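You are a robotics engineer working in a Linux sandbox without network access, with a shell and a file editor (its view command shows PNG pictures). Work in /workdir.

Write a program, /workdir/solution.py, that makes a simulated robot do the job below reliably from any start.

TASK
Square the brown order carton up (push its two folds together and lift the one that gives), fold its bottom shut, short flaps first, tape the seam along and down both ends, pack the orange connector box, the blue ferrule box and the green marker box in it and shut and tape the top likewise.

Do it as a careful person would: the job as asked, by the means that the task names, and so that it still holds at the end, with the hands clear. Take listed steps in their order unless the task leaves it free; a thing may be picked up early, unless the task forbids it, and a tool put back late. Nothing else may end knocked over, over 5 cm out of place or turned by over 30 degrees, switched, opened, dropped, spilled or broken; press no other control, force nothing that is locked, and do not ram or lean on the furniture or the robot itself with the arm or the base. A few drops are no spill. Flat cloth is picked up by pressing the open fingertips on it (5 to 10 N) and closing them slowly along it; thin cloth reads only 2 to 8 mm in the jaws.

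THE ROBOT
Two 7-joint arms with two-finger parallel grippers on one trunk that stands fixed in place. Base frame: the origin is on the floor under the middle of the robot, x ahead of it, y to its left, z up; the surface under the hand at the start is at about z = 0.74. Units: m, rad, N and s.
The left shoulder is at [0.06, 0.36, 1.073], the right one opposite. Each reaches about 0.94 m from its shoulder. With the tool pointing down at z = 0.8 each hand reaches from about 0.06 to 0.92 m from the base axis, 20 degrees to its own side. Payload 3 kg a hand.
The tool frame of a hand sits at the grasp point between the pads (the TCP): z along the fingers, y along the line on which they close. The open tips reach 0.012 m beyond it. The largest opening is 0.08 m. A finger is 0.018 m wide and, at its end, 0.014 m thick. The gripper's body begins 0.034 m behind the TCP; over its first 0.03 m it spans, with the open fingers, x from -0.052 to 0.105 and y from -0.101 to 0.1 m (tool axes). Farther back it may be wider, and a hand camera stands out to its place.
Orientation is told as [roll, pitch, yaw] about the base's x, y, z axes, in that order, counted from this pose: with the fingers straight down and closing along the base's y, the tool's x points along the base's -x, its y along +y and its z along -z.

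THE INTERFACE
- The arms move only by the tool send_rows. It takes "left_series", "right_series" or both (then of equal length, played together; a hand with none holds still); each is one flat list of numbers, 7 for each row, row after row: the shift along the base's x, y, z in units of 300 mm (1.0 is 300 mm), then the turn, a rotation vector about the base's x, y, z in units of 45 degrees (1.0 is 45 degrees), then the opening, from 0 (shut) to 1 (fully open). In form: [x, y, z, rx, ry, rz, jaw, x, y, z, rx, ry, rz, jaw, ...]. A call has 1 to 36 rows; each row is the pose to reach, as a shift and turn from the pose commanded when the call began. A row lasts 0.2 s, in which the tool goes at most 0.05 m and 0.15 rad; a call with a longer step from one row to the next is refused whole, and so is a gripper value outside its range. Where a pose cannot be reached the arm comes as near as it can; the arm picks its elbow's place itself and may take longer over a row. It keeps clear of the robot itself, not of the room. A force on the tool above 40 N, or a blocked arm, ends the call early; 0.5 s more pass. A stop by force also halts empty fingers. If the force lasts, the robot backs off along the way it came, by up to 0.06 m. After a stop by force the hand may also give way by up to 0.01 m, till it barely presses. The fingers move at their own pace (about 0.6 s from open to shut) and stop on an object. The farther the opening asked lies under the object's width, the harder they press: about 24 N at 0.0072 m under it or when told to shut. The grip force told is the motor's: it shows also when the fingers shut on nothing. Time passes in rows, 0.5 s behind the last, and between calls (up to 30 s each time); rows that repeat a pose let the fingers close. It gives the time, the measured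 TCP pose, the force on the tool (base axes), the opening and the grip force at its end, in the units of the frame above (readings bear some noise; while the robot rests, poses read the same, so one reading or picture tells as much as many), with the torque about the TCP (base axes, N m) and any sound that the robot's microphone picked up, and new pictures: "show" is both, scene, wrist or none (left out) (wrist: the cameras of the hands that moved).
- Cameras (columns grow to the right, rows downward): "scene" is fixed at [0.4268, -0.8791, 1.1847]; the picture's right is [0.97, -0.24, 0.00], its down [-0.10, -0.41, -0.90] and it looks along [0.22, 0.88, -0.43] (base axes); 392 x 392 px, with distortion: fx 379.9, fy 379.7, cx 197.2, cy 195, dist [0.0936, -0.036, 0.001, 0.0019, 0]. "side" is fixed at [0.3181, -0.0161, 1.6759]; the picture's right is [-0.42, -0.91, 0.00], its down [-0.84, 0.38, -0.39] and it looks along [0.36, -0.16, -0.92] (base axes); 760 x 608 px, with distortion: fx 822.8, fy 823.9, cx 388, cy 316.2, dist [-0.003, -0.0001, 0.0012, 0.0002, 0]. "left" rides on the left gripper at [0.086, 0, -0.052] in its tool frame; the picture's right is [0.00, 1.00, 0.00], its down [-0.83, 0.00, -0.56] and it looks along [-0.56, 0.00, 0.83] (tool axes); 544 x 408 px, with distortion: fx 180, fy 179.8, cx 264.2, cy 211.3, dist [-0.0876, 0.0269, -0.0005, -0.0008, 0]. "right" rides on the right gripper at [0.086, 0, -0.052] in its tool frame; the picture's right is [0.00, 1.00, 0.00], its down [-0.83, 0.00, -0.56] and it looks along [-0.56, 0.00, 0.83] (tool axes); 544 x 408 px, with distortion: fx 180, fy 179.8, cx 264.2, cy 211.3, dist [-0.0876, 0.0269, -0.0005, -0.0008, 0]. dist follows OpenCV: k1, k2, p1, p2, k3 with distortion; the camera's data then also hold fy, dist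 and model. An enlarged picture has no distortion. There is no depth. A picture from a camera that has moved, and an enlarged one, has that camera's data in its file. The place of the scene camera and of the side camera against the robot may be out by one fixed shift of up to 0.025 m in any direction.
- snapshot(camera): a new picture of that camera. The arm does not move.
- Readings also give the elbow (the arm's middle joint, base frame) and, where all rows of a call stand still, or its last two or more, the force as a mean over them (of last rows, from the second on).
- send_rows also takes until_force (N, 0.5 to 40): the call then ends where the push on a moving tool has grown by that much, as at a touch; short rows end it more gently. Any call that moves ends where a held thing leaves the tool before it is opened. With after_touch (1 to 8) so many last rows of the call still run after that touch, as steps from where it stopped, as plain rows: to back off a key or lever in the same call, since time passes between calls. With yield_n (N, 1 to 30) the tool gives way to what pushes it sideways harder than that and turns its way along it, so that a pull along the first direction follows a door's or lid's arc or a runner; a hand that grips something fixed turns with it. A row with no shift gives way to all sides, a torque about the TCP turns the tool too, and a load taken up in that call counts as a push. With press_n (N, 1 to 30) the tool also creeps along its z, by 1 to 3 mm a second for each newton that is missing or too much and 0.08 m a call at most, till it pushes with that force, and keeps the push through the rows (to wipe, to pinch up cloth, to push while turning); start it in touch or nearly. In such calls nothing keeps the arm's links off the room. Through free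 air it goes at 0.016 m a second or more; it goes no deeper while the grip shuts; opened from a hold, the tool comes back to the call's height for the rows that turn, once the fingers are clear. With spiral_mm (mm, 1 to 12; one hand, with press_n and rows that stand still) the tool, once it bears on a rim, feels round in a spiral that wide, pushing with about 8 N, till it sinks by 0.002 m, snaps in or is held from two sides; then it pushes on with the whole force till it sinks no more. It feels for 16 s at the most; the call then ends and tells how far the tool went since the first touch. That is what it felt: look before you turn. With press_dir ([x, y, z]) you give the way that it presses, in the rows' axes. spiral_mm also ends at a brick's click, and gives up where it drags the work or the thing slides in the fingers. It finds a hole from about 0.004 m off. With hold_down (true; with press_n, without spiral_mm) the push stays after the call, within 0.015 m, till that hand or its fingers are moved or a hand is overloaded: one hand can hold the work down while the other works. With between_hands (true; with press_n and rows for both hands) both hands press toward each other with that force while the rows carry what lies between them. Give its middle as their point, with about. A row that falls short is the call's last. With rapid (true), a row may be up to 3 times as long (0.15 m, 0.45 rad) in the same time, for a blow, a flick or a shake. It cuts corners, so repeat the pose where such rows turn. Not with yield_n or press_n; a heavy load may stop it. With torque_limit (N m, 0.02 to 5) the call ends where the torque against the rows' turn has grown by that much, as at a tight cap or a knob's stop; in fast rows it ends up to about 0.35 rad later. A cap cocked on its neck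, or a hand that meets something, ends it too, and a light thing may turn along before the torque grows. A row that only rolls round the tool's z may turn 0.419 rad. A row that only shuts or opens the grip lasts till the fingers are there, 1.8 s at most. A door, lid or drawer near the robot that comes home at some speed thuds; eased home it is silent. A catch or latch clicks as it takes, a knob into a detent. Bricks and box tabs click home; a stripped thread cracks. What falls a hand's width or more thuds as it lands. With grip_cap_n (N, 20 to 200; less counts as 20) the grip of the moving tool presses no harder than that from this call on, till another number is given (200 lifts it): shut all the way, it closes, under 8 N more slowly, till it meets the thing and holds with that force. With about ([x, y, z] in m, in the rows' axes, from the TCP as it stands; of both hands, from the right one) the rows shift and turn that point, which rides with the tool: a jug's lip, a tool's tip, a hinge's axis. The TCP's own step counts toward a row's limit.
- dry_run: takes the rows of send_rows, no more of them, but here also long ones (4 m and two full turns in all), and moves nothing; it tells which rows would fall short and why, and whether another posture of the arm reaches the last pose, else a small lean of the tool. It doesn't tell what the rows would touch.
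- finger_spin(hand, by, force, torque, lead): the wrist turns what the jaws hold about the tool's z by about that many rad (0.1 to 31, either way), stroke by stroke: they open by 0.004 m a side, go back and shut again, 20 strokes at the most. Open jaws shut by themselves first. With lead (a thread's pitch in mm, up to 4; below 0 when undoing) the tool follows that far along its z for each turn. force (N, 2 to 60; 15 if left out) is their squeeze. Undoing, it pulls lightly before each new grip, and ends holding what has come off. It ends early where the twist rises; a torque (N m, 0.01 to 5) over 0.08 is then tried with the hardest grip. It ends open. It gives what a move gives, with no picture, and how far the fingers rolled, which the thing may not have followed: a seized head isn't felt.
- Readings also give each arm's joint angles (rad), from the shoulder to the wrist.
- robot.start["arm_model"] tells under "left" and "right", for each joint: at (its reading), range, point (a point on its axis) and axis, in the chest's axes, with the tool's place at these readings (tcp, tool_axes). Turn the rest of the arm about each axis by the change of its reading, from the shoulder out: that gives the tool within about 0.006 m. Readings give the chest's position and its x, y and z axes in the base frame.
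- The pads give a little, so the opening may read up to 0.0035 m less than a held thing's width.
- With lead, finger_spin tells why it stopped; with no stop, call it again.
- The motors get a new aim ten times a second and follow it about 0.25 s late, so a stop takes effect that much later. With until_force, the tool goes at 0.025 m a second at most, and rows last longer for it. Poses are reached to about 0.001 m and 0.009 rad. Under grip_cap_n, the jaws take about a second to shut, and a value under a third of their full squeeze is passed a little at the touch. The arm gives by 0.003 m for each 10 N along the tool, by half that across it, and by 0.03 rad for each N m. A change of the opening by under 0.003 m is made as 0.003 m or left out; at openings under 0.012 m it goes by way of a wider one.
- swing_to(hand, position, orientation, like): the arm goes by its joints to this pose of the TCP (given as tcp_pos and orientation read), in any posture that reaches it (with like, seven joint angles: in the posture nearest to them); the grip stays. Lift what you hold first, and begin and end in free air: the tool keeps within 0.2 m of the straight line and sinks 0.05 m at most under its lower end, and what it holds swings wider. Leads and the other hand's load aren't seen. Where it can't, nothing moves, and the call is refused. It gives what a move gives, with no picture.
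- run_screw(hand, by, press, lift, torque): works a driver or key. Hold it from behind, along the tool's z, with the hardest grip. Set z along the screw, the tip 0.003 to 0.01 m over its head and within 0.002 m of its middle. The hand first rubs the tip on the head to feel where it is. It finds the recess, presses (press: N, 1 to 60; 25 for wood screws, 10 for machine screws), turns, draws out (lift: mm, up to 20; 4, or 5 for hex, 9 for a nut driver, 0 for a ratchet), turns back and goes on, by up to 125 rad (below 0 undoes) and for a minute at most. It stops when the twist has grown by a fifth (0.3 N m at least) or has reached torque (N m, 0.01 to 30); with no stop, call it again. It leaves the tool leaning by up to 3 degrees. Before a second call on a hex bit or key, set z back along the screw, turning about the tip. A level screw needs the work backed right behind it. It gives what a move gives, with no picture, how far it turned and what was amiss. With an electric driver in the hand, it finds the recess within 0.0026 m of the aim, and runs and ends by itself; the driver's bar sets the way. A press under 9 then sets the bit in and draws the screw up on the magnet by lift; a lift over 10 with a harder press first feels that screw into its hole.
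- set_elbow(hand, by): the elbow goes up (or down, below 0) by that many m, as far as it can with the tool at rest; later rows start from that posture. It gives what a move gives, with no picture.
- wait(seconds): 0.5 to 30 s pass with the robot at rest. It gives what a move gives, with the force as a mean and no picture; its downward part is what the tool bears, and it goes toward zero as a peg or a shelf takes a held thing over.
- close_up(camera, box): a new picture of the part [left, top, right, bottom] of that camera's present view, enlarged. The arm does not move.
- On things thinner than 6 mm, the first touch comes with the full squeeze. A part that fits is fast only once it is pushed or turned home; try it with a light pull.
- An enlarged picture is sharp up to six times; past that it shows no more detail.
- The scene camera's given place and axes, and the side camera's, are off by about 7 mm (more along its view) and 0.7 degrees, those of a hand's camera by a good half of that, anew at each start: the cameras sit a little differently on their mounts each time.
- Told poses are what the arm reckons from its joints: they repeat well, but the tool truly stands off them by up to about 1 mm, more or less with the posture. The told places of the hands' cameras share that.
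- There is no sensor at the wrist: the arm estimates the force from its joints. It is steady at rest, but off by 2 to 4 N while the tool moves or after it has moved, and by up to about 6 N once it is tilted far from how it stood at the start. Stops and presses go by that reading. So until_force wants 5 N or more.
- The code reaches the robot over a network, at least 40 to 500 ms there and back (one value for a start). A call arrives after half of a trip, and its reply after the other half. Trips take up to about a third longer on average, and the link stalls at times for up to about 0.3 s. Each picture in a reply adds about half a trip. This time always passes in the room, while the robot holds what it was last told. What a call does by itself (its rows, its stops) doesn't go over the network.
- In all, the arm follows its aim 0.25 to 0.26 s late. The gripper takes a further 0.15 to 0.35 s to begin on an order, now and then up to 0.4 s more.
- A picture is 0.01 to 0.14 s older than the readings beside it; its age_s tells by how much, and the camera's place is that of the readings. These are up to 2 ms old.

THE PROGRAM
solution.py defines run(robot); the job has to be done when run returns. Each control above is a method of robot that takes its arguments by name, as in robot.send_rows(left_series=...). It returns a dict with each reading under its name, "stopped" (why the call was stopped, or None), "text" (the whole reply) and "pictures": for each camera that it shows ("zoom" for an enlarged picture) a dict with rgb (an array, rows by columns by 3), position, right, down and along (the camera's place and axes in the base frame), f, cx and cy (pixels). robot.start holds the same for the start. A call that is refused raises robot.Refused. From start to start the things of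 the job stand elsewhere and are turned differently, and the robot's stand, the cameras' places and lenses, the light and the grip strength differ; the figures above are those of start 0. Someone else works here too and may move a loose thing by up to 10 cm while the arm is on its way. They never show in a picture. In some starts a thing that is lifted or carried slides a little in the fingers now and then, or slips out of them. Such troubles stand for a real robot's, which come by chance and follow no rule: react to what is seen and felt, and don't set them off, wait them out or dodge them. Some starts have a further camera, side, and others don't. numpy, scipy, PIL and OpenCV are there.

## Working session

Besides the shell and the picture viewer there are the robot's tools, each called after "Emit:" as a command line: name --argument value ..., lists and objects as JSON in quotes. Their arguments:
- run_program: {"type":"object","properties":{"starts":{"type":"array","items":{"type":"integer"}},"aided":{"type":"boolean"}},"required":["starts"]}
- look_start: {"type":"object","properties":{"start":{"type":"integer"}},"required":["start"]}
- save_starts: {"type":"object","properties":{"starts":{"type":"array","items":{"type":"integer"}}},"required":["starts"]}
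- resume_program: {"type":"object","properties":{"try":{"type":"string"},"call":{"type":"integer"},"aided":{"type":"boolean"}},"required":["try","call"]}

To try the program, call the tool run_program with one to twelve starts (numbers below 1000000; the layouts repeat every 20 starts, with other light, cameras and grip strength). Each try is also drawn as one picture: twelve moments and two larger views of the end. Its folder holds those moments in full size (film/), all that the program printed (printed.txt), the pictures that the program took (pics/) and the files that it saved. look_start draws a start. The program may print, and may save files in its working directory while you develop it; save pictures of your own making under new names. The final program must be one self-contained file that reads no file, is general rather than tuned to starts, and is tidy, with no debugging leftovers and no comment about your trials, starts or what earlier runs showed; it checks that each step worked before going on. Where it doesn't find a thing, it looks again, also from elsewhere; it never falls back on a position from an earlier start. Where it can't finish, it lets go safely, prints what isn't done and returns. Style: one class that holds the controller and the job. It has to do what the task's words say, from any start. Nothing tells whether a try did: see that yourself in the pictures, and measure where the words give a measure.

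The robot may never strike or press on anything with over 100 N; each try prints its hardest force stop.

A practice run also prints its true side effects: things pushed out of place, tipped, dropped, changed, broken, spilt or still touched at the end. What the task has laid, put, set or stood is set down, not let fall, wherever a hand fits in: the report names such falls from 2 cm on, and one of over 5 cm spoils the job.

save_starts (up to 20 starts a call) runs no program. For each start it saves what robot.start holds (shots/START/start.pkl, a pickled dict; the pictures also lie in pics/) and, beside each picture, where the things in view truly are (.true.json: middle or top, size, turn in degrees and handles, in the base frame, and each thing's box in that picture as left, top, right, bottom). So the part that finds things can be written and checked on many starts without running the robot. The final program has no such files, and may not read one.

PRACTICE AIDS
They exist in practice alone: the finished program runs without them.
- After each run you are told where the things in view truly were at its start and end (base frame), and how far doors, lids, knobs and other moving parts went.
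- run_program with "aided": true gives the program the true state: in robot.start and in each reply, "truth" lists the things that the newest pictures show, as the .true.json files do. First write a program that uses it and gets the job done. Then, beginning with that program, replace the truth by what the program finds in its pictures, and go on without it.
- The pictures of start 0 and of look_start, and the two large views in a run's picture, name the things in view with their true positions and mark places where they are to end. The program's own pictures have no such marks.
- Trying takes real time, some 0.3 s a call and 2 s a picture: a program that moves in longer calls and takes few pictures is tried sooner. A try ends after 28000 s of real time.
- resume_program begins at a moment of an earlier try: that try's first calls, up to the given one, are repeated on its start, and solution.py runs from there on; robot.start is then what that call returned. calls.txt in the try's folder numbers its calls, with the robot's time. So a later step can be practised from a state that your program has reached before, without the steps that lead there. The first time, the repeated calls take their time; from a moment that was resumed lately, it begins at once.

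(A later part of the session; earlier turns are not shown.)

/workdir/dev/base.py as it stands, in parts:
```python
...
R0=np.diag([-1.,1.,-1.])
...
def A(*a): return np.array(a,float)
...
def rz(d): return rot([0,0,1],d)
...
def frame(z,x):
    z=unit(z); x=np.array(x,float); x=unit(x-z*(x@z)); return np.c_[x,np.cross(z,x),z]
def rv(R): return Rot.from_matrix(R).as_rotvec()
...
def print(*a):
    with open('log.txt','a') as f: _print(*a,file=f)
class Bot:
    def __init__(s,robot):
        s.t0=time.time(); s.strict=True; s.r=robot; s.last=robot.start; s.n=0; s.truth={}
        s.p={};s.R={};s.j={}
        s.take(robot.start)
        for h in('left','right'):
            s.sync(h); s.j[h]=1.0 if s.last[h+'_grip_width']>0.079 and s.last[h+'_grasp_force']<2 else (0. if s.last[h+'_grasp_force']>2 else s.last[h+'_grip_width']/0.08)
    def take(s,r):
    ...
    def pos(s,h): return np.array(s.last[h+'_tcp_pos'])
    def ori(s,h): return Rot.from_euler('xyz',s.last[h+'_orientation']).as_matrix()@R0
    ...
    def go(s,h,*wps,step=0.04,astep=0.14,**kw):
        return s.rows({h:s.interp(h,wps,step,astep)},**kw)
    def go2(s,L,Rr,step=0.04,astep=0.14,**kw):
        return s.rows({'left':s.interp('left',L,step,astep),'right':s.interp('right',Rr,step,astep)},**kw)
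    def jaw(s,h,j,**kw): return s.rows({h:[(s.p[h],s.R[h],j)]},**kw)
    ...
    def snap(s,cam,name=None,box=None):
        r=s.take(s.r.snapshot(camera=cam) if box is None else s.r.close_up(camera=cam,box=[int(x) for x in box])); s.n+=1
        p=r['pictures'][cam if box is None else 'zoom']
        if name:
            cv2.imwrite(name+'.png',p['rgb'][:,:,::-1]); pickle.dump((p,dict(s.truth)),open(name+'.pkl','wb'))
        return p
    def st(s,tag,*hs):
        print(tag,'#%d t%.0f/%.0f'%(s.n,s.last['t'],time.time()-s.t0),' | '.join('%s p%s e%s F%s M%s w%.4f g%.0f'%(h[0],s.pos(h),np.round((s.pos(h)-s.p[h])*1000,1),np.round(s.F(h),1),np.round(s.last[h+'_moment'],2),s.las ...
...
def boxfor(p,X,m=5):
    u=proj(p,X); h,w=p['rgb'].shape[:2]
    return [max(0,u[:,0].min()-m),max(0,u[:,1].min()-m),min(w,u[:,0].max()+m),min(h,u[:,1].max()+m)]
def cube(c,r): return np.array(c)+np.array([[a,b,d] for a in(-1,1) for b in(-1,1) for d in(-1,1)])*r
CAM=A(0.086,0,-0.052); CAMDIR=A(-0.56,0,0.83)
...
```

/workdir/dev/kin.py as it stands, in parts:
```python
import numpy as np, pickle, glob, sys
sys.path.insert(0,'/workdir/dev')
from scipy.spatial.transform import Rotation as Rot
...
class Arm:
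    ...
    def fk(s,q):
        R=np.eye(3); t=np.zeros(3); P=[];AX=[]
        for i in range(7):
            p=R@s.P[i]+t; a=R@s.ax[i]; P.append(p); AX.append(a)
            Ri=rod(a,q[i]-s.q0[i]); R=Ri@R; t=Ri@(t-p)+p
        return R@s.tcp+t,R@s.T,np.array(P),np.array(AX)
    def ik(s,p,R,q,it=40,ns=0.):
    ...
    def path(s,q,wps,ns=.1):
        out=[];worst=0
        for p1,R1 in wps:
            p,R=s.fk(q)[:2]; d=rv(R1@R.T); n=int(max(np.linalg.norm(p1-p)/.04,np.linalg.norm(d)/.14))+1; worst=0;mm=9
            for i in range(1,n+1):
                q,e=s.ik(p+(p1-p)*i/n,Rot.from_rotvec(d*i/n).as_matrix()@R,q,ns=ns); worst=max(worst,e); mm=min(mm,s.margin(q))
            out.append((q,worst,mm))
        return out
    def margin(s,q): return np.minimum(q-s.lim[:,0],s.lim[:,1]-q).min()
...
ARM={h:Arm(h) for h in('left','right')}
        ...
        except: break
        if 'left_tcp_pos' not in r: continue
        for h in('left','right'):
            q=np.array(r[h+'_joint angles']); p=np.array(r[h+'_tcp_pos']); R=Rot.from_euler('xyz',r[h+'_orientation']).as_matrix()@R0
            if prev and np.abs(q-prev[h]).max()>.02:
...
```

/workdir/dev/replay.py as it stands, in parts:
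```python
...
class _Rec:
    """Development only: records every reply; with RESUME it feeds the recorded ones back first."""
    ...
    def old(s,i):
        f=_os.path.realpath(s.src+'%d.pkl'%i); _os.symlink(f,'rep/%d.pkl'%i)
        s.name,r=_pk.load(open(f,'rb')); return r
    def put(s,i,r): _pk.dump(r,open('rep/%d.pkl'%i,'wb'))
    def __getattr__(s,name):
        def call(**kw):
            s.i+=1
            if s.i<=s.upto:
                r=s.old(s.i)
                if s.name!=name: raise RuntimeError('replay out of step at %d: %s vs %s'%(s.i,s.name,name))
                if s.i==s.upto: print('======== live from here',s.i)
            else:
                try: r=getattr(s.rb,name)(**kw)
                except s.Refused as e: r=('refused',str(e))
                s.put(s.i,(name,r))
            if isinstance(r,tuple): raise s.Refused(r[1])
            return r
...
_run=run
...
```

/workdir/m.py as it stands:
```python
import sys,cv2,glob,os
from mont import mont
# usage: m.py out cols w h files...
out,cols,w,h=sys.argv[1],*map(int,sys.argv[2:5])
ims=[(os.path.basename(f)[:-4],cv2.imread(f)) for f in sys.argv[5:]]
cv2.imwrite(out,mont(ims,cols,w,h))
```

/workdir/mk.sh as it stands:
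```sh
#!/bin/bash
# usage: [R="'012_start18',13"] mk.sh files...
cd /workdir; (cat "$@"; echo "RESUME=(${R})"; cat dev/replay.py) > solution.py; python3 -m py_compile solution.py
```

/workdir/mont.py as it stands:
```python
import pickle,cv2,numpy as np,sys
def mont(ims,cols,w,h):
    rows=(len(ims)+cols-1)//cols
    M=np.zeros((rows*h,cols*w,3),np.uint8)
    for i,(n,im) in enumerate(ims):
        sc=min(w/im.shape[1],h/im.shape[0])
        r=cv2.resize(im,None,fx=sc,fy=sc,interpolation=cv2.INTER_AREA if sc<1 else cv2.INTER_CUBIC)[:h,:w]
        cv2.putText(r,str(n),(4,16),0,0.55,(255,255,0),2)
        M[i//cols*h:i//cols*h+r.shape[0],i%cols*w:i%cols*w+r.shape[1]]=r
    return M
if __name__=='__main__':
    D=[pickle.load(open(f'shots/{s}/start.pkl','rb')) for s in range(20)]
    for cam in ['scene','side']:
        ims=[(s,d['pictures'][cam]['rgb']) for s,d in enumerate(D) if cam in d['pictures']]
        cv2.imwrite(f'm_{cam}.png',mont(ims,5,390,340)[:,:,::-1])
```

Emit:
run_program --starts '[12,32,52]' --aided true

```text
start 12: the program crashed; ended at 9 s after 6 calls; force stops 0; side effects: oc gun is still touched; picture: runs/017_start12/film.png
truly, at the start (base frame, m): brown order carton middle [0.53, -0.122, 0.742], turned -87.0 degrees; orange connector box middle [0.429, 0.093, 0.76], turned -53.0 degrees; brown order carton inside top [0.485, -0.124, 0.823], turned -87.0 degrees; blue ferrule box middle [0.574, 0.065, 0.758], turned -179.0 degrees; green marker box middle [0.735, 0.05, 0.756], turned -55.0 degrees; brown order carton back wall middle [0.537, -0.282, 0.751], turned to 178.0 degrees (shut 90.0, open 0.0); brown order carton right wall middle [0.538, -0.312, 0.745], turned to 2.0 degrees (shut 90.0, open 0.0);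 brown order carton back bottom flap middle [0.446, -0.286, 0.751], turned to 0.0 degrees (shut 90.0, open 0.0); brown order carton right bottom flap middle [0.451, -0.316, 0.745], turned to -0.0 degrees (shut 90.0, open 0.0); brown order carton back top flap middle [0.628, -0.278, 0.751], turned to 0.0 degrees (shut 90.0, open 0.0); blue tape gun middle [0.562, -0.501, 0.769], turned 18.0 degrees; brown order carton front bottom flap middle [0.439, -0.126, 0.742], turned to 0.0 degrees (shut 90.0, open 0.0); brown order carton left wall middle [0.528, -0.092, 0.748], turned to 2.0 degrees (shut 90.0, open 0.0); brown order carton front top flap middle [0.621, -0.118, 0.742], turned to 0.0 degrees (shut 90.0, open 0.0); brown order carton left bottom flap middle [0.441, -0.096, 0.748], turned to 0.0 degrees (shut 90.0, open 0.0); brown order carton left top flap middle [0.616, -0.088, 0.748], turned to 0.0 degrees (shut 90.0, open 0.0)
truly, at the end (base frame, m): brown order carton middle [0.53, -0.122, 0.742], turned -87.0 degrees; orange connector box middle [0.429, 0.093, 0.76], turned -53.0 degrees; brown order carton inside top [0.485, -0.124, 0.823], turned -87.0 degrees; blue ferrule box middle [0.574, 0.065, 0.758], turned -179.0 degrees; green marker box middle [0.735, 0.05, 0.756], turned -55.0 degrees; blue tape gun middle [0.562, -0.5, 0.868], turned 18.0 degrees; brown order carton right wall middle [0.538, -0.312, 0.745], turned to 2.0 degrees (shut 90.0, open 0.0); brown order carton right bottom flap middle [0.451, -0.316, 0.745], turned to -0.0 degrees (shut 90.0, open 0.0); brown order carton right top flap middle [0.625, -0.308, 0.745], turned to -0.0 degrees (shut 90.0, open 0.0); brown order carton back wall middle [0.537, -0.282, 0.751], turned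 to 178.0 degrees (shut 90.0, open 0.0); brown order carton back bottom flap middle [0.446, -0.286, 0.751], turned to 0.0 degrees (shut 90.0, open 0.0); brown order carton back top flap middle [0.628, -0.278, 0.751], turned to 0.0 degrees (shut 90.0, open 0.0); brown order carton left top flap middle [0.616, -0.088, 0.748], turned to 0.0 degrees (shut 90.0, open 0.0); brown order carton left wall middle [0.528, -0.092, 0.748], turned to 2.0 degrees (shut 90.0, open 0.0); brown order carton front top flap middle [0.621, -0.118, 0.742], turned to 0.0 degrees (shut 90.0, open 0.0); brown order carton left bottom flap middle [0.441, -0.096, 0.748], turned to 0.0 degrees (shut 90.0, open 0.0)
truly, parts that move: brown order carton back wall turns from 90 (shut) to 0 (open) degrees: 178 at the start, 178 to 178 on the way, 178 at the end; brown order carton right wall turns from 90 (shut) to 0 (open) degrees: 2 at the start, 2 to 2 on the way, 2 at the end; brown order carton back bottom flap turns from 90 (shut) to 0 (open) degrees: 0 at the start, 0 to 0 on the way, 0 at the end; brown order carton right bottom flap turns from 90 (shut) to 0 (open) degrees: -0 at the start, -0 to -0 on the way, -0 at the end; brown order carton back top flap turns from 90 (shut) to 0 (open) degrees: 0 at the start, 0 to 0 on the way, 0 at the end; brown order carton front bottom flap turns from 90 (shut) to 0 (open) degrees: 0 at the start, 0 to 0 on the way, 0 at the end; brown order carton left wall turns from 90 (shut) to 0 (open) degrees: 2 at the start, 2 to 2 on the way, 2 at the end; brown order carton front top flap turns from 90 (shut) to 0 (open) degrees: 0 at the start, 0 to 0 on the way, 0 at the end
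Traceback (most recent call last):
  File "solution.py", line 154, in run
    _run(_Rec(robot))
    ~~~~^^^^^^^^^^^^^
  File "solution.py", line 118, in run
    b.go2([(A(.6,.1,.85),frame([0,-.7,-.7],[0,1,1]))],[(A(.55,-.4,1.0),None),G(-90,A(.62,-.22,.80))],step=.03,astep=.1); b.st('upright'); look('a1'); b.snap('left','a2')
    ~~~~~^^^^^^^^^^^^^^^^^^^^^^^^^^^^^^^^^^^^^^^^^^^^^^^^^^^^^^^^^^^^^^^^^^^^^^^^^^^^^^^^^^^^^^^^^^^^^^^^^^^^^^^^^^^^^^
  File "solution.py", line 71, in go2
    return s.rows({'left':s.interp('left',L,step,astep),'right':s.interp('right',Rr,step,astep)},**kw)
                          ~~~~~~~~^^^^^^^^^^^^^^^^^^^^^
  File "solution.py", line 39, in interp
    d=rv(R1@R.T); n=max(1,int(np.ceil(max(np.linalg.norm(p1-p)/step,np.linalg.norm(d)/astep)-1e-6)))
  File "solution.py", line 14, in rv
    def rv(R): return Rot.from_matrix(R).as_rotvec()
                      ~~~~~~~~~~~~~~~^^^
  File "scipy/spatial/transform/_rotation.pyx", line 1143, in scipy.spatial.transform._rotation.Rotation.from_matrix
ValueError: Non-positive determinant (left-handed or null coordinate frame) in rotation matrix 0: [[0.     0.     0.    ]
 [0.7071 0.     0.7071]
 [0.7071 0.     0.7071]].

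start 32: the program crashed; ended at 9 s after 6 calls; force stops 0; side effects: oc gun is still touched; picture: runs/017_start32/film.png
truly, at the start (base frame, m): brown order carton middle [0.53, -0.122, 0.742], turned -87.0 degrees; orange connector box middle [0.429, 0.093, 0.76], turned -53.0 degrees; brown order carton inside top [0.485, -0.124, 0.823], turned -87.0 degrees; blue ferrule box middle [0.574, 0.065, 0.758], turned -179.0 degrees; green marker box middle [0.735, 0.05, 0.756], turned -55.0 degrees; brown order carton back wall middle [0.537, -0.282, 0.751], turned to 178.0 degrees (shut 90.0, open 0.0); brown order carton right wall middle [0.538, -0.312, 0.745], turned to 2.0 degrees (shut 90.0, open 0.0); blue tape gun middle [0.562, -0.501, 0.769], turned 18.0 degrees; brown order carton right top flap middle [0.625, -0.308, 0.745], turned to -0.0 degrees (shut 90.0, open 0.0); brown order carton back top flap middle [0.628, -0.278, 0.751], turned to 0.0 degrees (shut 90.0, open 0.0); brown order carton right bottom flap middle [0.451, -0.316, 0.745], turned to -0.0 degrees (shut 90.0, open 0.0); brown order carton back bottom flap middle [0.446, -0.286, 0.751], turned to 0.0 degrees (shut 90.0, open 0.0); brown order carton left top flap middle [0.616, -0.088, 0.748], turned to 0.0 degrees (shut 90.0, open 0.0); brown order carton left wall middle [0.528, -0.092, 0.748], turned to 2.0 degrees (shut 90.0, open 0.0); brown order carton front top flap middle [0.621, -0.118, 0.742], turned to 0.0 degrees (shut 90.0, open 0.0); brown order carton front bottom flap middle [0.439, -0.126, 0.742], turned to 0.0 degrees (shut 90.0, open 0.0)
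truly, at the end (base frame, m): brown order carton middle [0.53, -0.122, 0.742], turned -87.0 degrees; orange connector box middle [0.429, 0.093, 0.76], turned -53.0 degrees; brown order carton inside top [0.485, -0.124, 0.823], turned -87.0 degrees; blue ferrule box middle [0.574, 0.065, 0.758], turned -179.0 degrees; green marker box middle [0.735, 0.05, 0.756], turned -55.0 degrees; blue tape gun middle [0.568, -0.499, 0.869], turned 18.0 degrees; brown order carton right wall middle [0.538, -0.312, 0.745], turned to 2.0 degrees (shut 90.0, open 0.0); brown order carton right bottom flap middle [0.451, -0.316, 0.745], turned to -0.0 degrees (shut 90.0, open 0.0); brown order carton right top flap middle [0.625, -0.308, 0.745], turned to -0.0 degrees (shut 90.0, open 0.0); brown order carton back wall middle [0.537, -0.282, 0.751], turned to 178.0 degrees (shut 90.0, open 0.0); brown order carton back bottom flap middle [0.446, -0.286, 0.751], turned to 0.0 degrees (shut 90.0, open 0.0); brown order carton back top flap middle [0.628, -0.278, 0.751], turned to 0.0 degrees (shut 90.0, open 0.0); brown order carton left top flap middle [0.616, -0.088, 0.748], turned to 0.0 degrees (shut 90.0, open 0.0); brown order carton left wall middle [0.528, -0.092, 0.748], turned to 2.0 degrees (shut 90.0, open 0.0); brown order carton left bottom flap middle [0.441, -0.096, 0.748], turned to 0.0 degrees (shut 90.0, open 0.0); brown order carton front top flap middle [0.621, -0.118, 0.742], turned to 0.0 degrees (shut 90.0, open 0.0)
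truly, parts that move: brown order carton back wall turns from 90 (shut) to 0 (open) degrees: 178 at the start, 178 to 178 on the way, 178 at the end; brown order carton right wall turns from 90 (shut) to 0 (open) degrees: 2 at the start, 2 to 2 on the way, 2 at the end; brown order carton right top flap turns from 90 (shut) to 0 (open) degrees: -0 at the start, -0 to -0 on the way, -0 at the end; brown order carton back top flap turns from 90 (shut) to 0 (open) degrees: 0 at the start, 0 to 0 on the way, 0 at the end; brown order carton right bottom flap turns from 90 (shut) to 0 (open) degrees: -0 at the start, -0 to -0 on the way, -0 at the end; brown order carton back bottom flap turns from 90 (shut) to 0 (open) degrees: 0 at the start, 0 to 0 on the way, 0 at the end; brown order carton left top flap turns from 90 (shut) to 0 (open) degrees: 0 at the start, 0 to 0 on the way, 0 at the end; brown order carton left wall turns from 90 (shut) to 0 (open) degrees: 2 at the start, 2 to 2 on the way, 2 at the end
Traceback (most recent call last):
  File "solution.py", line 154, in run
    _run(_Rec(robot))
    ~~~~^^^^^^^^^^^^^
  File "solution.py", line 118, in run
    b.go2([(A(.6,.1,.85),frame([0,-.7,-.7],[0,1,1]))],[(A(.55,-.4,1.0),None),G(-90,A(.62,-.22,.80))],step=.03,astep=.1); b.st('upright'); look('a1'); b.snap('left','a2')
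    ~~~~~^^^^^^^^^^^^^^^^^^^^^^^^^^^^^^^^^^^^^^^^^^^^^^^^^^^^^^^^^^^^^^^^^^^^^^^^^^^^^^^^^^^^^^^^^^^^^^^^^^^^^^^^^^^^^^
  File "solution.py", line 71, in go2
    return s.rows({'left':s.interp('left',L,step,astep),'right':s.interp('right',Rr,step,astep)},**kw)
                          ~~~~~~~~^^^^^^^^^^^^^^^^^^^^^
  File "solution.py", line 39, in interp
    d=rv(R1@R.T); n=max(1,int(np.ceil(max(np.linalg.norm(p1-p)/step,np.linalg.norm(d)/astep)-1e-6)))
  File "solution.py", line 14, in rv
    def rv(R): return Rot.from_matrix(R).as_rotvec()
                      ~~~~~~~~~~~~~~~^^^
  File "scipy/spatial/transform/_rotation.pyx", line 1143, in scipy.spatial.transform._rotation.Rotation.from_matrix
ValueError: Non-positive determinant (left-handed or null coordinate frame) in rotation matrix 0: [[0.     0.     0.    ]
 [0.7071 0.0014 0.7071]
 [0.7071 0.0014 0.7071]].

start 52: the program crashed; ended at 10 s after 6 calls; force stops 0; side effects: oc gun is still touched; picture: runs/017_start52/film.png
truly, at the start (base frame, m): brown order carton middle [0.53, -0.122, 0.742], turned -88.0 degrees; orange connector box middle [0.429, 0.093, 0.76], turned -53.0 degrees; brown order carton inside top [0.485, -0.124, 0.823], turned -88.0 degrees; blue ferrule box middle [0.574, 0.065, 0.758], turned -179.0 degrees; green marker box middle [0.735, 0.05, 0.756], turned -55.0 degrees; brown order carton back top flap middle [0.628, -0.278, 0.751], turned to 0.0 degrees (shut 90.0, open 0.0); brown order carton right top flap middle [0.625, -0.308, 0.745], turned to -0.0 degrees (shut 90.0, open 0.0); brown order carton back wall middle [0.537, -0.282, 0.751], turned to 178.0 degrees (shut 90.0, open 0.0); brown order carton right wall middle [0.538, -0.312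, 0.745], turned to 2.0 degrees (shut 90.0, open 0.0); brown order carton front top flap middle [0.621, -0.118, 0.742], turned to 0.0 degrees (shut 90.0, open 0.0); brown order carton back bottom flap middle [0.445, -0.286, 0.751], turned to 0.0 degrees (shut 90.0, open 0.0); brown order carton left top flap middle [0.616, -0.088, 0.748], turned to 0.0 degrees (shut 90.0, open 0.0); brown order carton right bottom flap middle [0.451, -0.316, 0.745], turned to -0.0 degrees (shut 90.0, open 0.0); blue tape gun middle [0.562, -0.501, 0.769], turned 18.0 degrees; brown order carton left wall middle [0.528, -0.092, 0.748], turned to 2.0 degrees (shut 90.0, open 0.0); brown order carton front bottom flap middle [0.438, -0.126, 0.742], turned to 0.0 degrees (shut 90.0, open 0.0)
truly, at the end (base frame, m): brown order carton middle [0.53, -0.122, 0.742], turned -88.0 degrees; orange connector box middle [0.429, 0.093, 0.76], turned -53.0 degrees; brown order carton inside top [0.485, -0.124, 0.823], turned -88.0 degrees; blue ferrule box middle [0.574, 0.065, 0.758], turned -179.0 degrees; green marker box middle [0.735, 0.05, 0.756], turned -55.0 degrees; blue tape gun middle [0.555, -0.504, 0.829], turned 18.0 degrees; brown order carton right bottom flap middle [0.451, -0.316, 0.745], turned to -0.0 degrees (shut 90.0, open 0.0); brown order carton right wall middle [0.538, -0.312, 0.745], turned to 2.0 degrees (shut 90.0, open 0.0); brown order carton back bottom flap middle [0.445, -0.286, 0.751], turned to 0.0 degrees (shut 90.0, open 0.0); brown order carton back wall middle [0.537, -0.282, 0.751], turned to 178.0 degrees (shut 90.0, open 0.0); brown order carton back top flap middle [0.628, -0.278, 0.751], turned to 0.0 degrees (shut 90.0, open 0.0); brown order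 carton left top flap middle [0.616, -0.088, 0.748], turned to 0.0 degrees (shut 90.0, open 0.0); brown order carton left wall middle [0.528, -0.092, 0.748], turned to 2.0 degrees (shut 90.0, open 0.0); brown order carton front top flap middle [0.621, -0.118, 0.742], turned to 0.0 degrees (shut 90.0, open 0.0); brown order carton front bottom flap middle [0.438, -0.126, 0.742], turned to 0.0 degrees (shut 90.0, open 0.0)
truly, parts that move: brown order carton back top flap turns from 90 (shut) to 0 (open) degrees: 0 at the start, 0 to 0 on the way, 0 at the end; brown order carton right top flap turns from 90 (shut) to 0 (open) degrees: -0 at the start, -0 to -0 on the way, -0 at the end; brown order carton back wall turns from 90 (shut) to 0 (open) degrees: 178 at the start, 178 to 178 on the way, 178 at the end; brown order carton right wall turns from 90 (shut) to 0 (open) degrees: 2 at the start, 2 to 2 on the way, 2 at the end; brown order carton front top flap turns from 90 (shut) to 0 (open) degrees: 0 at the start, 0 to 0 on the way, 0 at the end; brown order carton back bottom flap turns from 90 (shut) to 0 (open) degrees: 0 at the start, 0 to 0 on the way, 0 at the end; brown order carton left top flap turns from 90 (shut) to 0 (open) degrees: 0 at the start, 0 to 0 on the way, 0 at the end; brown order carton right bottom flap turns from 90 (shut) to 0 (open) degrees: -0 at the start, -0 to -0 on the way, -0 at the end
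Traceback (most recent call last):
  File "solution.py", line 154, in run
    _run(_Rec(robot))
    ~~~~^^^^^^^^^^^^^
  File "solution.py", line 118, in run
    b.go2([(A(.6,.1,.85),frame([0,-.7,-.7],[0,1,1]))],[(A(.55,-.4,1.0),None),G(-90,A(.62,-.22,.80))],step=.03,astep=.1); b.st('upright'); look('a1'); b.snap('left','a2')
    ~~~~~^^^^^^^^^^^^^^^^^^^^^^^^^^^^^^^^^^^^^^^^^^^^^^^^^^^^^^^^^^^^^^^^^^^^^^^^^^^^^^^^^^^^^^^^^^^^^^^^^^^^^^^^^^^^^^
  File "solution.py", line 71, in go2
    return s.rows({'left':s.interp('left',L,step,astep),'right':s.interp('right',Rr,step,astep)},**kw)
                          ~~~~~~~~^^^^^^^^^^^^^^^^^^^^^
  File "solution.py", line 39, in interp
    d=rv(R1@R.T); n=max(1,int(np.ceil(max(np.linalg.norm(p1-p)/step,np.linalg.norm(d)/astep)-1e-6)))
  File "solution.py", line 14, in rv
    def rv(R): return Rot.from_matrix(R).as_rotvec()
                      ~~~~~~~~~~~~~~~^^^
  File "scipy/spatial/transform/_rotation.pyx", line 1143, in scipy.spatial.transform._rotation.Rotation.from_matrix
ValueError: Non-positive determinant (left-handed or null coordinate frame) in rotation matrix 0: [[0.     0.     0.    ]
 [0.7071 0.     0.7071]
 [0.7071 0.     0.7071]].
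```

```bash
cd /workdir; for d in $(ls -d runs/* | tail -3); do echo $d; cut -c1-260 $d/log.txt; done; python m.py v.png 3 520 420 $(for d in $(ls -d runs/* | tail -3); do ls $d/a?.png; done)
```

```text
runs/017_start12
begin 1798291434.1118133
at #1 t2/3 r p[ 0.5231 -0.5317  0.7669] e[-0.4 -0.3 -0.1] F[ 1.2  1.3 -0.2] M[-0.33  0.11 -0.22] w0.0480 g0 
shut #2 t4/7 r p[ 0.5231 -0.5315  0.7673] e[-0.4 -0.1  0.3] F[ 1.   0.6 -0.8] M[-0.23  0.1  -0.27] w0.0219 g35 
up #5 t9/21 r p[ 0.523  -0.5312  0.8667] e[-0.5  0.2 -0.3] F[ 2.4 -0.2 -4.1] M[-0.17  0.45 -0.03] w0.0219 g36 
{'name': 'blue tape gun', 'centre': [0.562, -0.5, 0.868], 'size': [0.307, 0.125, 0.058], 'yaw': 18.0, 'tilt': 0, 'foot_top_z': [0.839, 0.897], 'handles': [[0.478, -0.546, 0.868]]}
  expect centre [ 0.5614 -0.5007  0.8688] handle [ 0.4778 -0.546   0.8686]
runs/017_start32
begin 1798291434.469822
at #1 t2/4 r p[ 0.5229 -0.5314  0.7719] e[-0.6 -0.  -0.1] F[0.5 0.6 0.4] M[ 0.02 -0.07  0.12] w0.0481 g0 
shut #2 t4/7 r p[ 0.5229 -0.5315  0.7717] e[-0.6 -0.1 -0.3] F[-0.2  0.3  1.4] M[0.07 0.16 0.19] w0.0219 g25 
up #5 t9/22 r p[ 0.5229 -0.5316  0.8715] e[-0.6 -0.2 -0.5] F[ 1.8 -0.7 -4.9] M[-0.08  0.55  0.09] w0.0219 g25 
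{'name': 'blue tape gun', 'centre': [0.568, -0.499, 0.869], 'size': [0.307, 0.125, 0.058], 'yaw': 18.0, 'tilt': 0, 'foot_top_z': [0.839, 0.898], 'handles': [[0.484, -0.544, 0.869]]}
  expect centre [ 0.5613 -0.5011  0.8684] handle [ 0.4777 -0.5464  0.8686]
runs/017_start52
begin 1798291436.4345021
at #1 t3/5 r p[ 0.4813 -0.5459  0.7655] e[-0.4 -0.9  0.5] F[-0.7  0.2  1.1] M[0.02 0.   0.1 ] w0.0481 g0 
shut #2 t5/9 r p[ 0.4818 -0.5453  0.7652] e[ 0.1 -0.3  0.2] F[-0.4  1.   2. ] M[ 0.27 -0.09  0.27] w0.0218 g26 
up #5 t10/21 r p[ 0.482  -0.5459  0.8649] e[ 0.3 -0.9 -0.1] F[ 0.8 -0.9 -1.9] M[0.01 0.3  0.06] w0.0218 g26 
{'name': 'blue tape gun', 'centre': [0.555, -0.504, 0.829], 'size': [0.307, 0.125, 0.058], 'yaw': 18.0, 'tilt': 25, 'foot_top_z': [0.737, 0.922], 'handles': [[0.48, -0.547, 0.87]]}
  expect centre [ 0.5622 -0.5016  0.8688] handle [ 0.4787 -0.547   0.8689]
```

View /workdir/v.png

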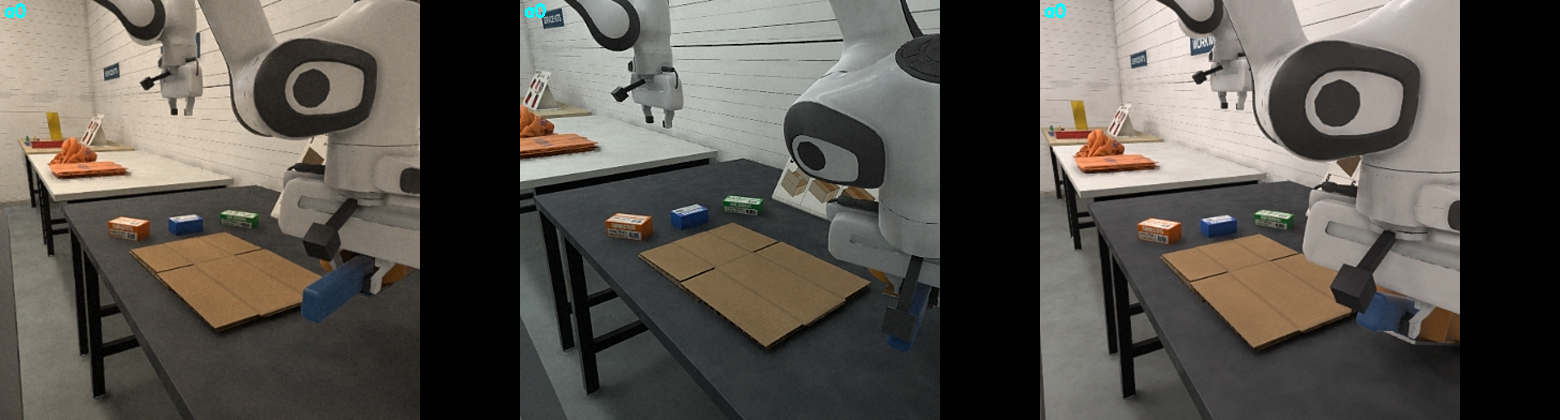

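```bash
cd /workdir; cat > dev/mock.py <<'E'
"""Kinematics-only stand-in: catches crashes and joint-limit trouble before a real try."""
import sys,os,json,glob,runpy,shutil,copy
sys.path.insert(0,'/workdir/dev')
from kin import *
class Refused(Exception): pass
class Mock:
    Refused=Refused
    def __init__(s,n):
        s.start=pickle.load(open('/workdir/shots/%d/start.pkl'%(n%20),'rb'))
        th={}
        for f in glob.glob('/workdir/shots/%d/pics/*.true.json'%(n%20)):
            for t in json.load(open(f))['things']: th[t['name']]=t
        s.start['truth']=list(th.values()); s.load(s.start); s.pics=s.start['pictures']; s.n=0
    def load(s,r):
        s.r={k:copy.copy(v) for k,v in r.items() if k not in('pictures','truth')}
        s.q={h:np.array(r[h+'_joint angles']) for h in ARM}
        s.pose={h:(np.array(r[h+'_tcp_pos']),Rot.from_euler('xyz',r[h+'_orientation']).as_matrix()@R0) for h in ARM}
    def out(s,dt=0,pics={}):
        s.r['t']+=dt; s.r['text']=''; s.r['stopped']=None; s.n+=1
        for h in ARM:
            p,R=s.pose[h]; s.r[h+'_tcp_pos']=list(p); s.r[h+'_orientation']=list(Rot.from_matrix(R@R0.T).as_euler('xyz')); s.r[h+'_joint angles']=list(s.q[h])
        return dict(s.r,pictures=pics)
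    def send_rows(s,dry=False,**kw):
        ser={h:np.array(kw[h+'_series']).reshape(-1,7) for h in ARM if h+'_series' in kw}; n=len(next(iter(ser.values())))
        if dry: return s.out()
        assert n<=36; base=dict(s.pose); worst={h:(9,0) for h in ser}; near=9
        for i in range(n):
            for h,rows in ser.items():
                r=rows[i]; p=base[h][0]+r[:3]*.3; R=Rot.from_rotvec(r[3:6]*np.pi/4).as_matrix()@base[h][1]
                assert np.linalg.norm(p-s.pose[h][0])<.0501 and np.linalg.norm(rv(R@s.pose[h][1].T))<.1501 and 0<=r[6]<=1,'row too long'
                s.q[h],e=ARM[h].ik(p,R,s.q[h],ns=.1); s.pose[h]=(p,R); s.r[h+'_grip_width']=r[6]*.08
                m=ARM[h].margin(s.q[h]) if e<1e-3 else -e
                if m<worst[h][0]: worst[h]=(m,i,s.q[h].round(2),p.round(3))
            near=min(near,gap(s.q['left'],s.q['right'])[0])
        for h,w in worst.items():
            if w[0]<.15: sys.stdout.write('MOCK call %d %s margin %.2f row %d q %s p %s\n'%(s.n+1,h,*w))
        if near<.015: sys.stdout.write('MOCK call %d arms gap %.3f\n'%(s.n+1,near))
        return s.out(n*.2+.8)
    def dry_run(s,**kw): return s.out()
    def swing_to(s,hand,position,orientation,like=None):
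        R=Rot.from_euler('xyz',orientation).as_matrix()@R0; p=np.array(position)
        q,e=ARM[hand].ik(p,R,np.array(like) if like else s.q[hand],it=100,ns=.1); s.q[hand]=q; s.pose[hand]=(p,R)
        if e>1e-3: sys.stdout.write('MOCK swing fails\n')
        return s.out(3)
    def set_elbow(s,**kw): return s.out(2)
    def wait(s,seconds): return s.out(seconds)
    def pic(s,c):
        p=dict(s.pics.get(c,s.pics['scene']))
        if c in ARM:
            t,R=s.pose[c]; p.update(position=t+R@CAM,right=R[:,1],down=R@A(-.83,0,-.56),along=R@CAMDIR)
        return p
    def snapshot(s,camera): return s.out(.3,{camera:s.pic(camera)})
    def close_up(s,camera,box): return s.out(.3,{'zoom':s.pic(camera)})
for n in map(int,sys.argv[1:]):
    d='/tmp/mock/0_start%d'%n; shutil.rmtree(d,ignore_errors=True); os.makedirs(d); os.chdir(d)
    m=Mock(n); runpy.run_path('/workdir/solution.py')['run'](m); t=open('log.txt').read() if os.path.exists('log.txt') else ''
    sys.stdout.write('mock %d: calls %d, t %.0f %s\n'%(n,m.n,m.r['t'],t[t.index('Traceback'):] if 'Traceback' in t else ''))
E
cat >> dev/kin.py <<'E'
def segd(a,b,c,d):
    u=b-a;v=d-c;w=a-c;A_=u@u+1e-12;B=u@v;C=v@v+1e-12;D=u@w;E=v@w;den=A_*C-B*B
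    s=np.clip((B*E-C*D)/den,0,1) if den>1e-12 else 0.; t=np.clip((B*s+E)/C,0,1); s=np.clip((B*t-D)/A_,0,1)
    return np.linalg.norm(w+s*u-t*v)
def caps(h,q):
    p,R,P,AX=ARM[h].fk(q); T=lambda *a:p+R@A(*a)
    return {'fore':(P[3],P[4],.07),'wrist':(P[4],P[6]+R[:,2]*-.107,.07),'fl':(T(0,0,-.21),T(0,0,-.11),.055),'body':(T(0,-.08,-.07),T(0,.08,-.07),.035),'cam':(T(.03,0,-.09),T(.095,0,-.06),.02),'fing':(T(0,-.04,0),T(0,.04,0),.012)}
def gap(ql,qr):
    L,Rr=caps('left',ql),caps('right',qr)
    return min((segd(a[0],a[1],b[0],b[1])-a[2]-b[2],i,j) for i,a in L.items() for j,b in Rr.items())
E
python - <<'E'
import re
s=open('/workdir/dev/replay.py').read()
s=s.replace("if s.i==s.upto: print('======== live from here',s.i)","""if s.i==s.upto:
                    print('======== live from here',s.i)
                    if hasattr(type(s.rb),'load'): s.rb.load(s.rd); s.rb.n=s.i""")
s=s.replace("s.name,r=_pk.load(open(f,'rb')); return r","""s.name,r=_pk.load(open(f,'rb'))
        if isinstance(r,dict) and 'left_tcp_pos' in r: s.rd=r
        return r""")
s=s.replace("    _run(_Rec(robot))","""    try: _run(_Rec(robot))
    except Exception:
        import traceback; print(traceback.format_exc()[-900:])""")
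open('/workdir/dev/replay.py','w').write(s)
E
cat > lg <<'E'
#!/bin/bash
n=$(ls /workdir/runs | tail -1 | cut -d_ -f1); for d in /workdir/runs/${n}_start${2:-*}; do echo $d; if grep -q '=== live' $d/log.txt; then sed -n '/=== live/,$p' $d/log.txt; else cat $d/log.txt; fi | cut -c1-${1:-240}; done
E
cat > vw <<'E'
#!/bin/bash
# vw cols w h glob...
n=$(ls /workdir/runs | tail -1 | cut -d_ -f1); rm -f /workdir/v.png; c=$1;w=$2;h=$3; shift 3; python3 /workdir/m.py /workdir/v.png $c $w $h $(for d in /workdir/runs/${n}_start${S:-*}; do for g in "$@"; do ls $d/$g 2>/dev/null; done; done)
E
cat > dev/g1.py <<'E'
def run(robot):
    S=int(os.getcwd().split('start')[-1]); var=(S//20)%3
    b=Bot(robot)
    g=b.truth['blue tape gun']; pg=A(*g['centre']); Rg=rz(g['yaw'])
    gam=0; gx=-.044
    TG=frame([np.sin(np.radians(gam)),0,-np.cos(np.radians(gam))],[-1,0,0]); grip=A(gx,-.017,-.002); roller=A(.14,-.05,0)
    def look(n):
        p=b.snap('left'); g=b.truth['blue tape gun']
        Rn=b.ori('right')@TG.T; r=b.pos('right')+Rn@(roller-grip)
        print('  gun err mm: centre',np.round(1000*(g['centre']-(b.pos('right')-Rn@grip))),'carton',b.truth['carton']['centre'])
        b.snap('left',n,boxfor(p,cube(A(.55,-.22,.78),A(.11,.03,.05))))
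    b.go('right',(pg+Rg@grip+Z*.08,Rg@TG,.6),(pg+Rg@grip,Rg@TG,.6))
    b.jaw('right',0); b.st('shut','right')
    b.go('right',(b.p['right']+Z*.1,None),step=.02)
    m=A(-1,0,0)
    def G(g,pos):
        t=np.radians(g); nose=m*np.cos(t)+Z*np.sin(t); y=m*np.sin(t)-Z*np.cos(t); Rg=np.c_[nose,y,np.cross(nose,y)]
        return (pos+Rg@(grip-roller),Rg@TG)
    g0=[-90,-125,-65][var]
    RL=frame([0,-.7,-.7],[0,0,1])
    b.go2([(A(.53,-.02,.80),RL)],[(A(.55,-.4,1.0),None),G(g0,A(.62,-.22,.79))],step=.03,astep=.1); b.st('upright')
    b.go('left',(A(.53,-.03,.756),None),step=.01,until_force=10); b.st('hold','left'); look('a0')
    b.go('right',G(g0,A(.62,-.22,.75)),step=.004,until_force=6); b.st('touch','right')
    z=(b.pos('right')+b.ori('right')@TG.T@(roller-grip))[2]; print('z',z)
    z-=.001
    for x in(.60,.57,.54,.51):
        b.go('right',G(g0,A(x,-.22,z)),step=.006); b.st('roll','right')
    look('a1')
    if var==1:
        for k in (.01,.03,.06):
            b.go('right',G(g0,A(.51,-.22,z+k)),step=.006); b.st('lift','right')
        look('a2')
    else:
        for g1 in (-60,-50,-40,-30):
            b.go('right',G(g1,A(.51,-.22,z+.001)),step=.01); b.st('tilt%d'%g1,'right')
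        look('a2')
        b.go('right',G(-30,A(.48,-.22,z+.001)),step=.01); b.st('pull','right')
        b.go('right',G(-30,A(.48,-.22,z+.05)),step=.01); b.st('lift','right'); look('a3')
E
./mk.sh dev/base.py dev/g1.py; python dev/mock.py 12 32 52
```

```text
mock 12: calls 5, t 14 
mock 32: calls 5, t 13 
mock 52: calls 5, t 15 /workdir/solution.py:169: UserWarning: Gimbal lock detected. Setting third angle to zero since it is not possible to uniquely determine all angles.
  try: r=getattr(s.rb,name)(**kw)
```

```bash
cd /workdir; tail -12 /tmp/mock/0_start12/log.txt | cut -c1-200; sed -i "s/print(traceback.format_exc()\[-900:\])/print('Traceback',traceback.format_exc()[-700:])/" dev/replay.py; sed -i 's/^import sys,os/import warnings; warnings.simplefilter("ignore")\nimport sys,os/' dev/mock.py
```

```text
             ~~~~~~~~~~~~^^^^^^^^^^^^
  File "/workdir/solution.py", line 169, in call
    try: r=getattr(s.rb,name)(**kw)
           ~~~~~~~~~~~~~~~~~~^^^^^^
  File "/workdir/dev/mock.py", line 52, in snapshot
    def snapshot(s,camera): return s.out(.3,{camera:s.pic(camera)})
                                                    ~~~~~^^^^^^^^
  File "/workdir/dev/mock.py", line 50, in pic
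    t,R=s.pose[c]; p.update(position=t+R@CAM,right=R[:,1],down=R@A(-.83,0,-.56),along=R@CAMDIR)
                                         ^^^
NameError: name 'CAM' is not defined
```

```bash
cd /workdir; echo 'CAM=A(0.086,0,-0.052); CAMDIR=A(-0.56,0,0.83)' >> dev/kin.py; ./mk.sh dev/base.py dev/g1.py; python dev/mock.py 12 32 52
```

```text
mock 12: calls 24, t 37 
mock 32: calls 19, t 30 
mock 52: calls 24, t 36 
```

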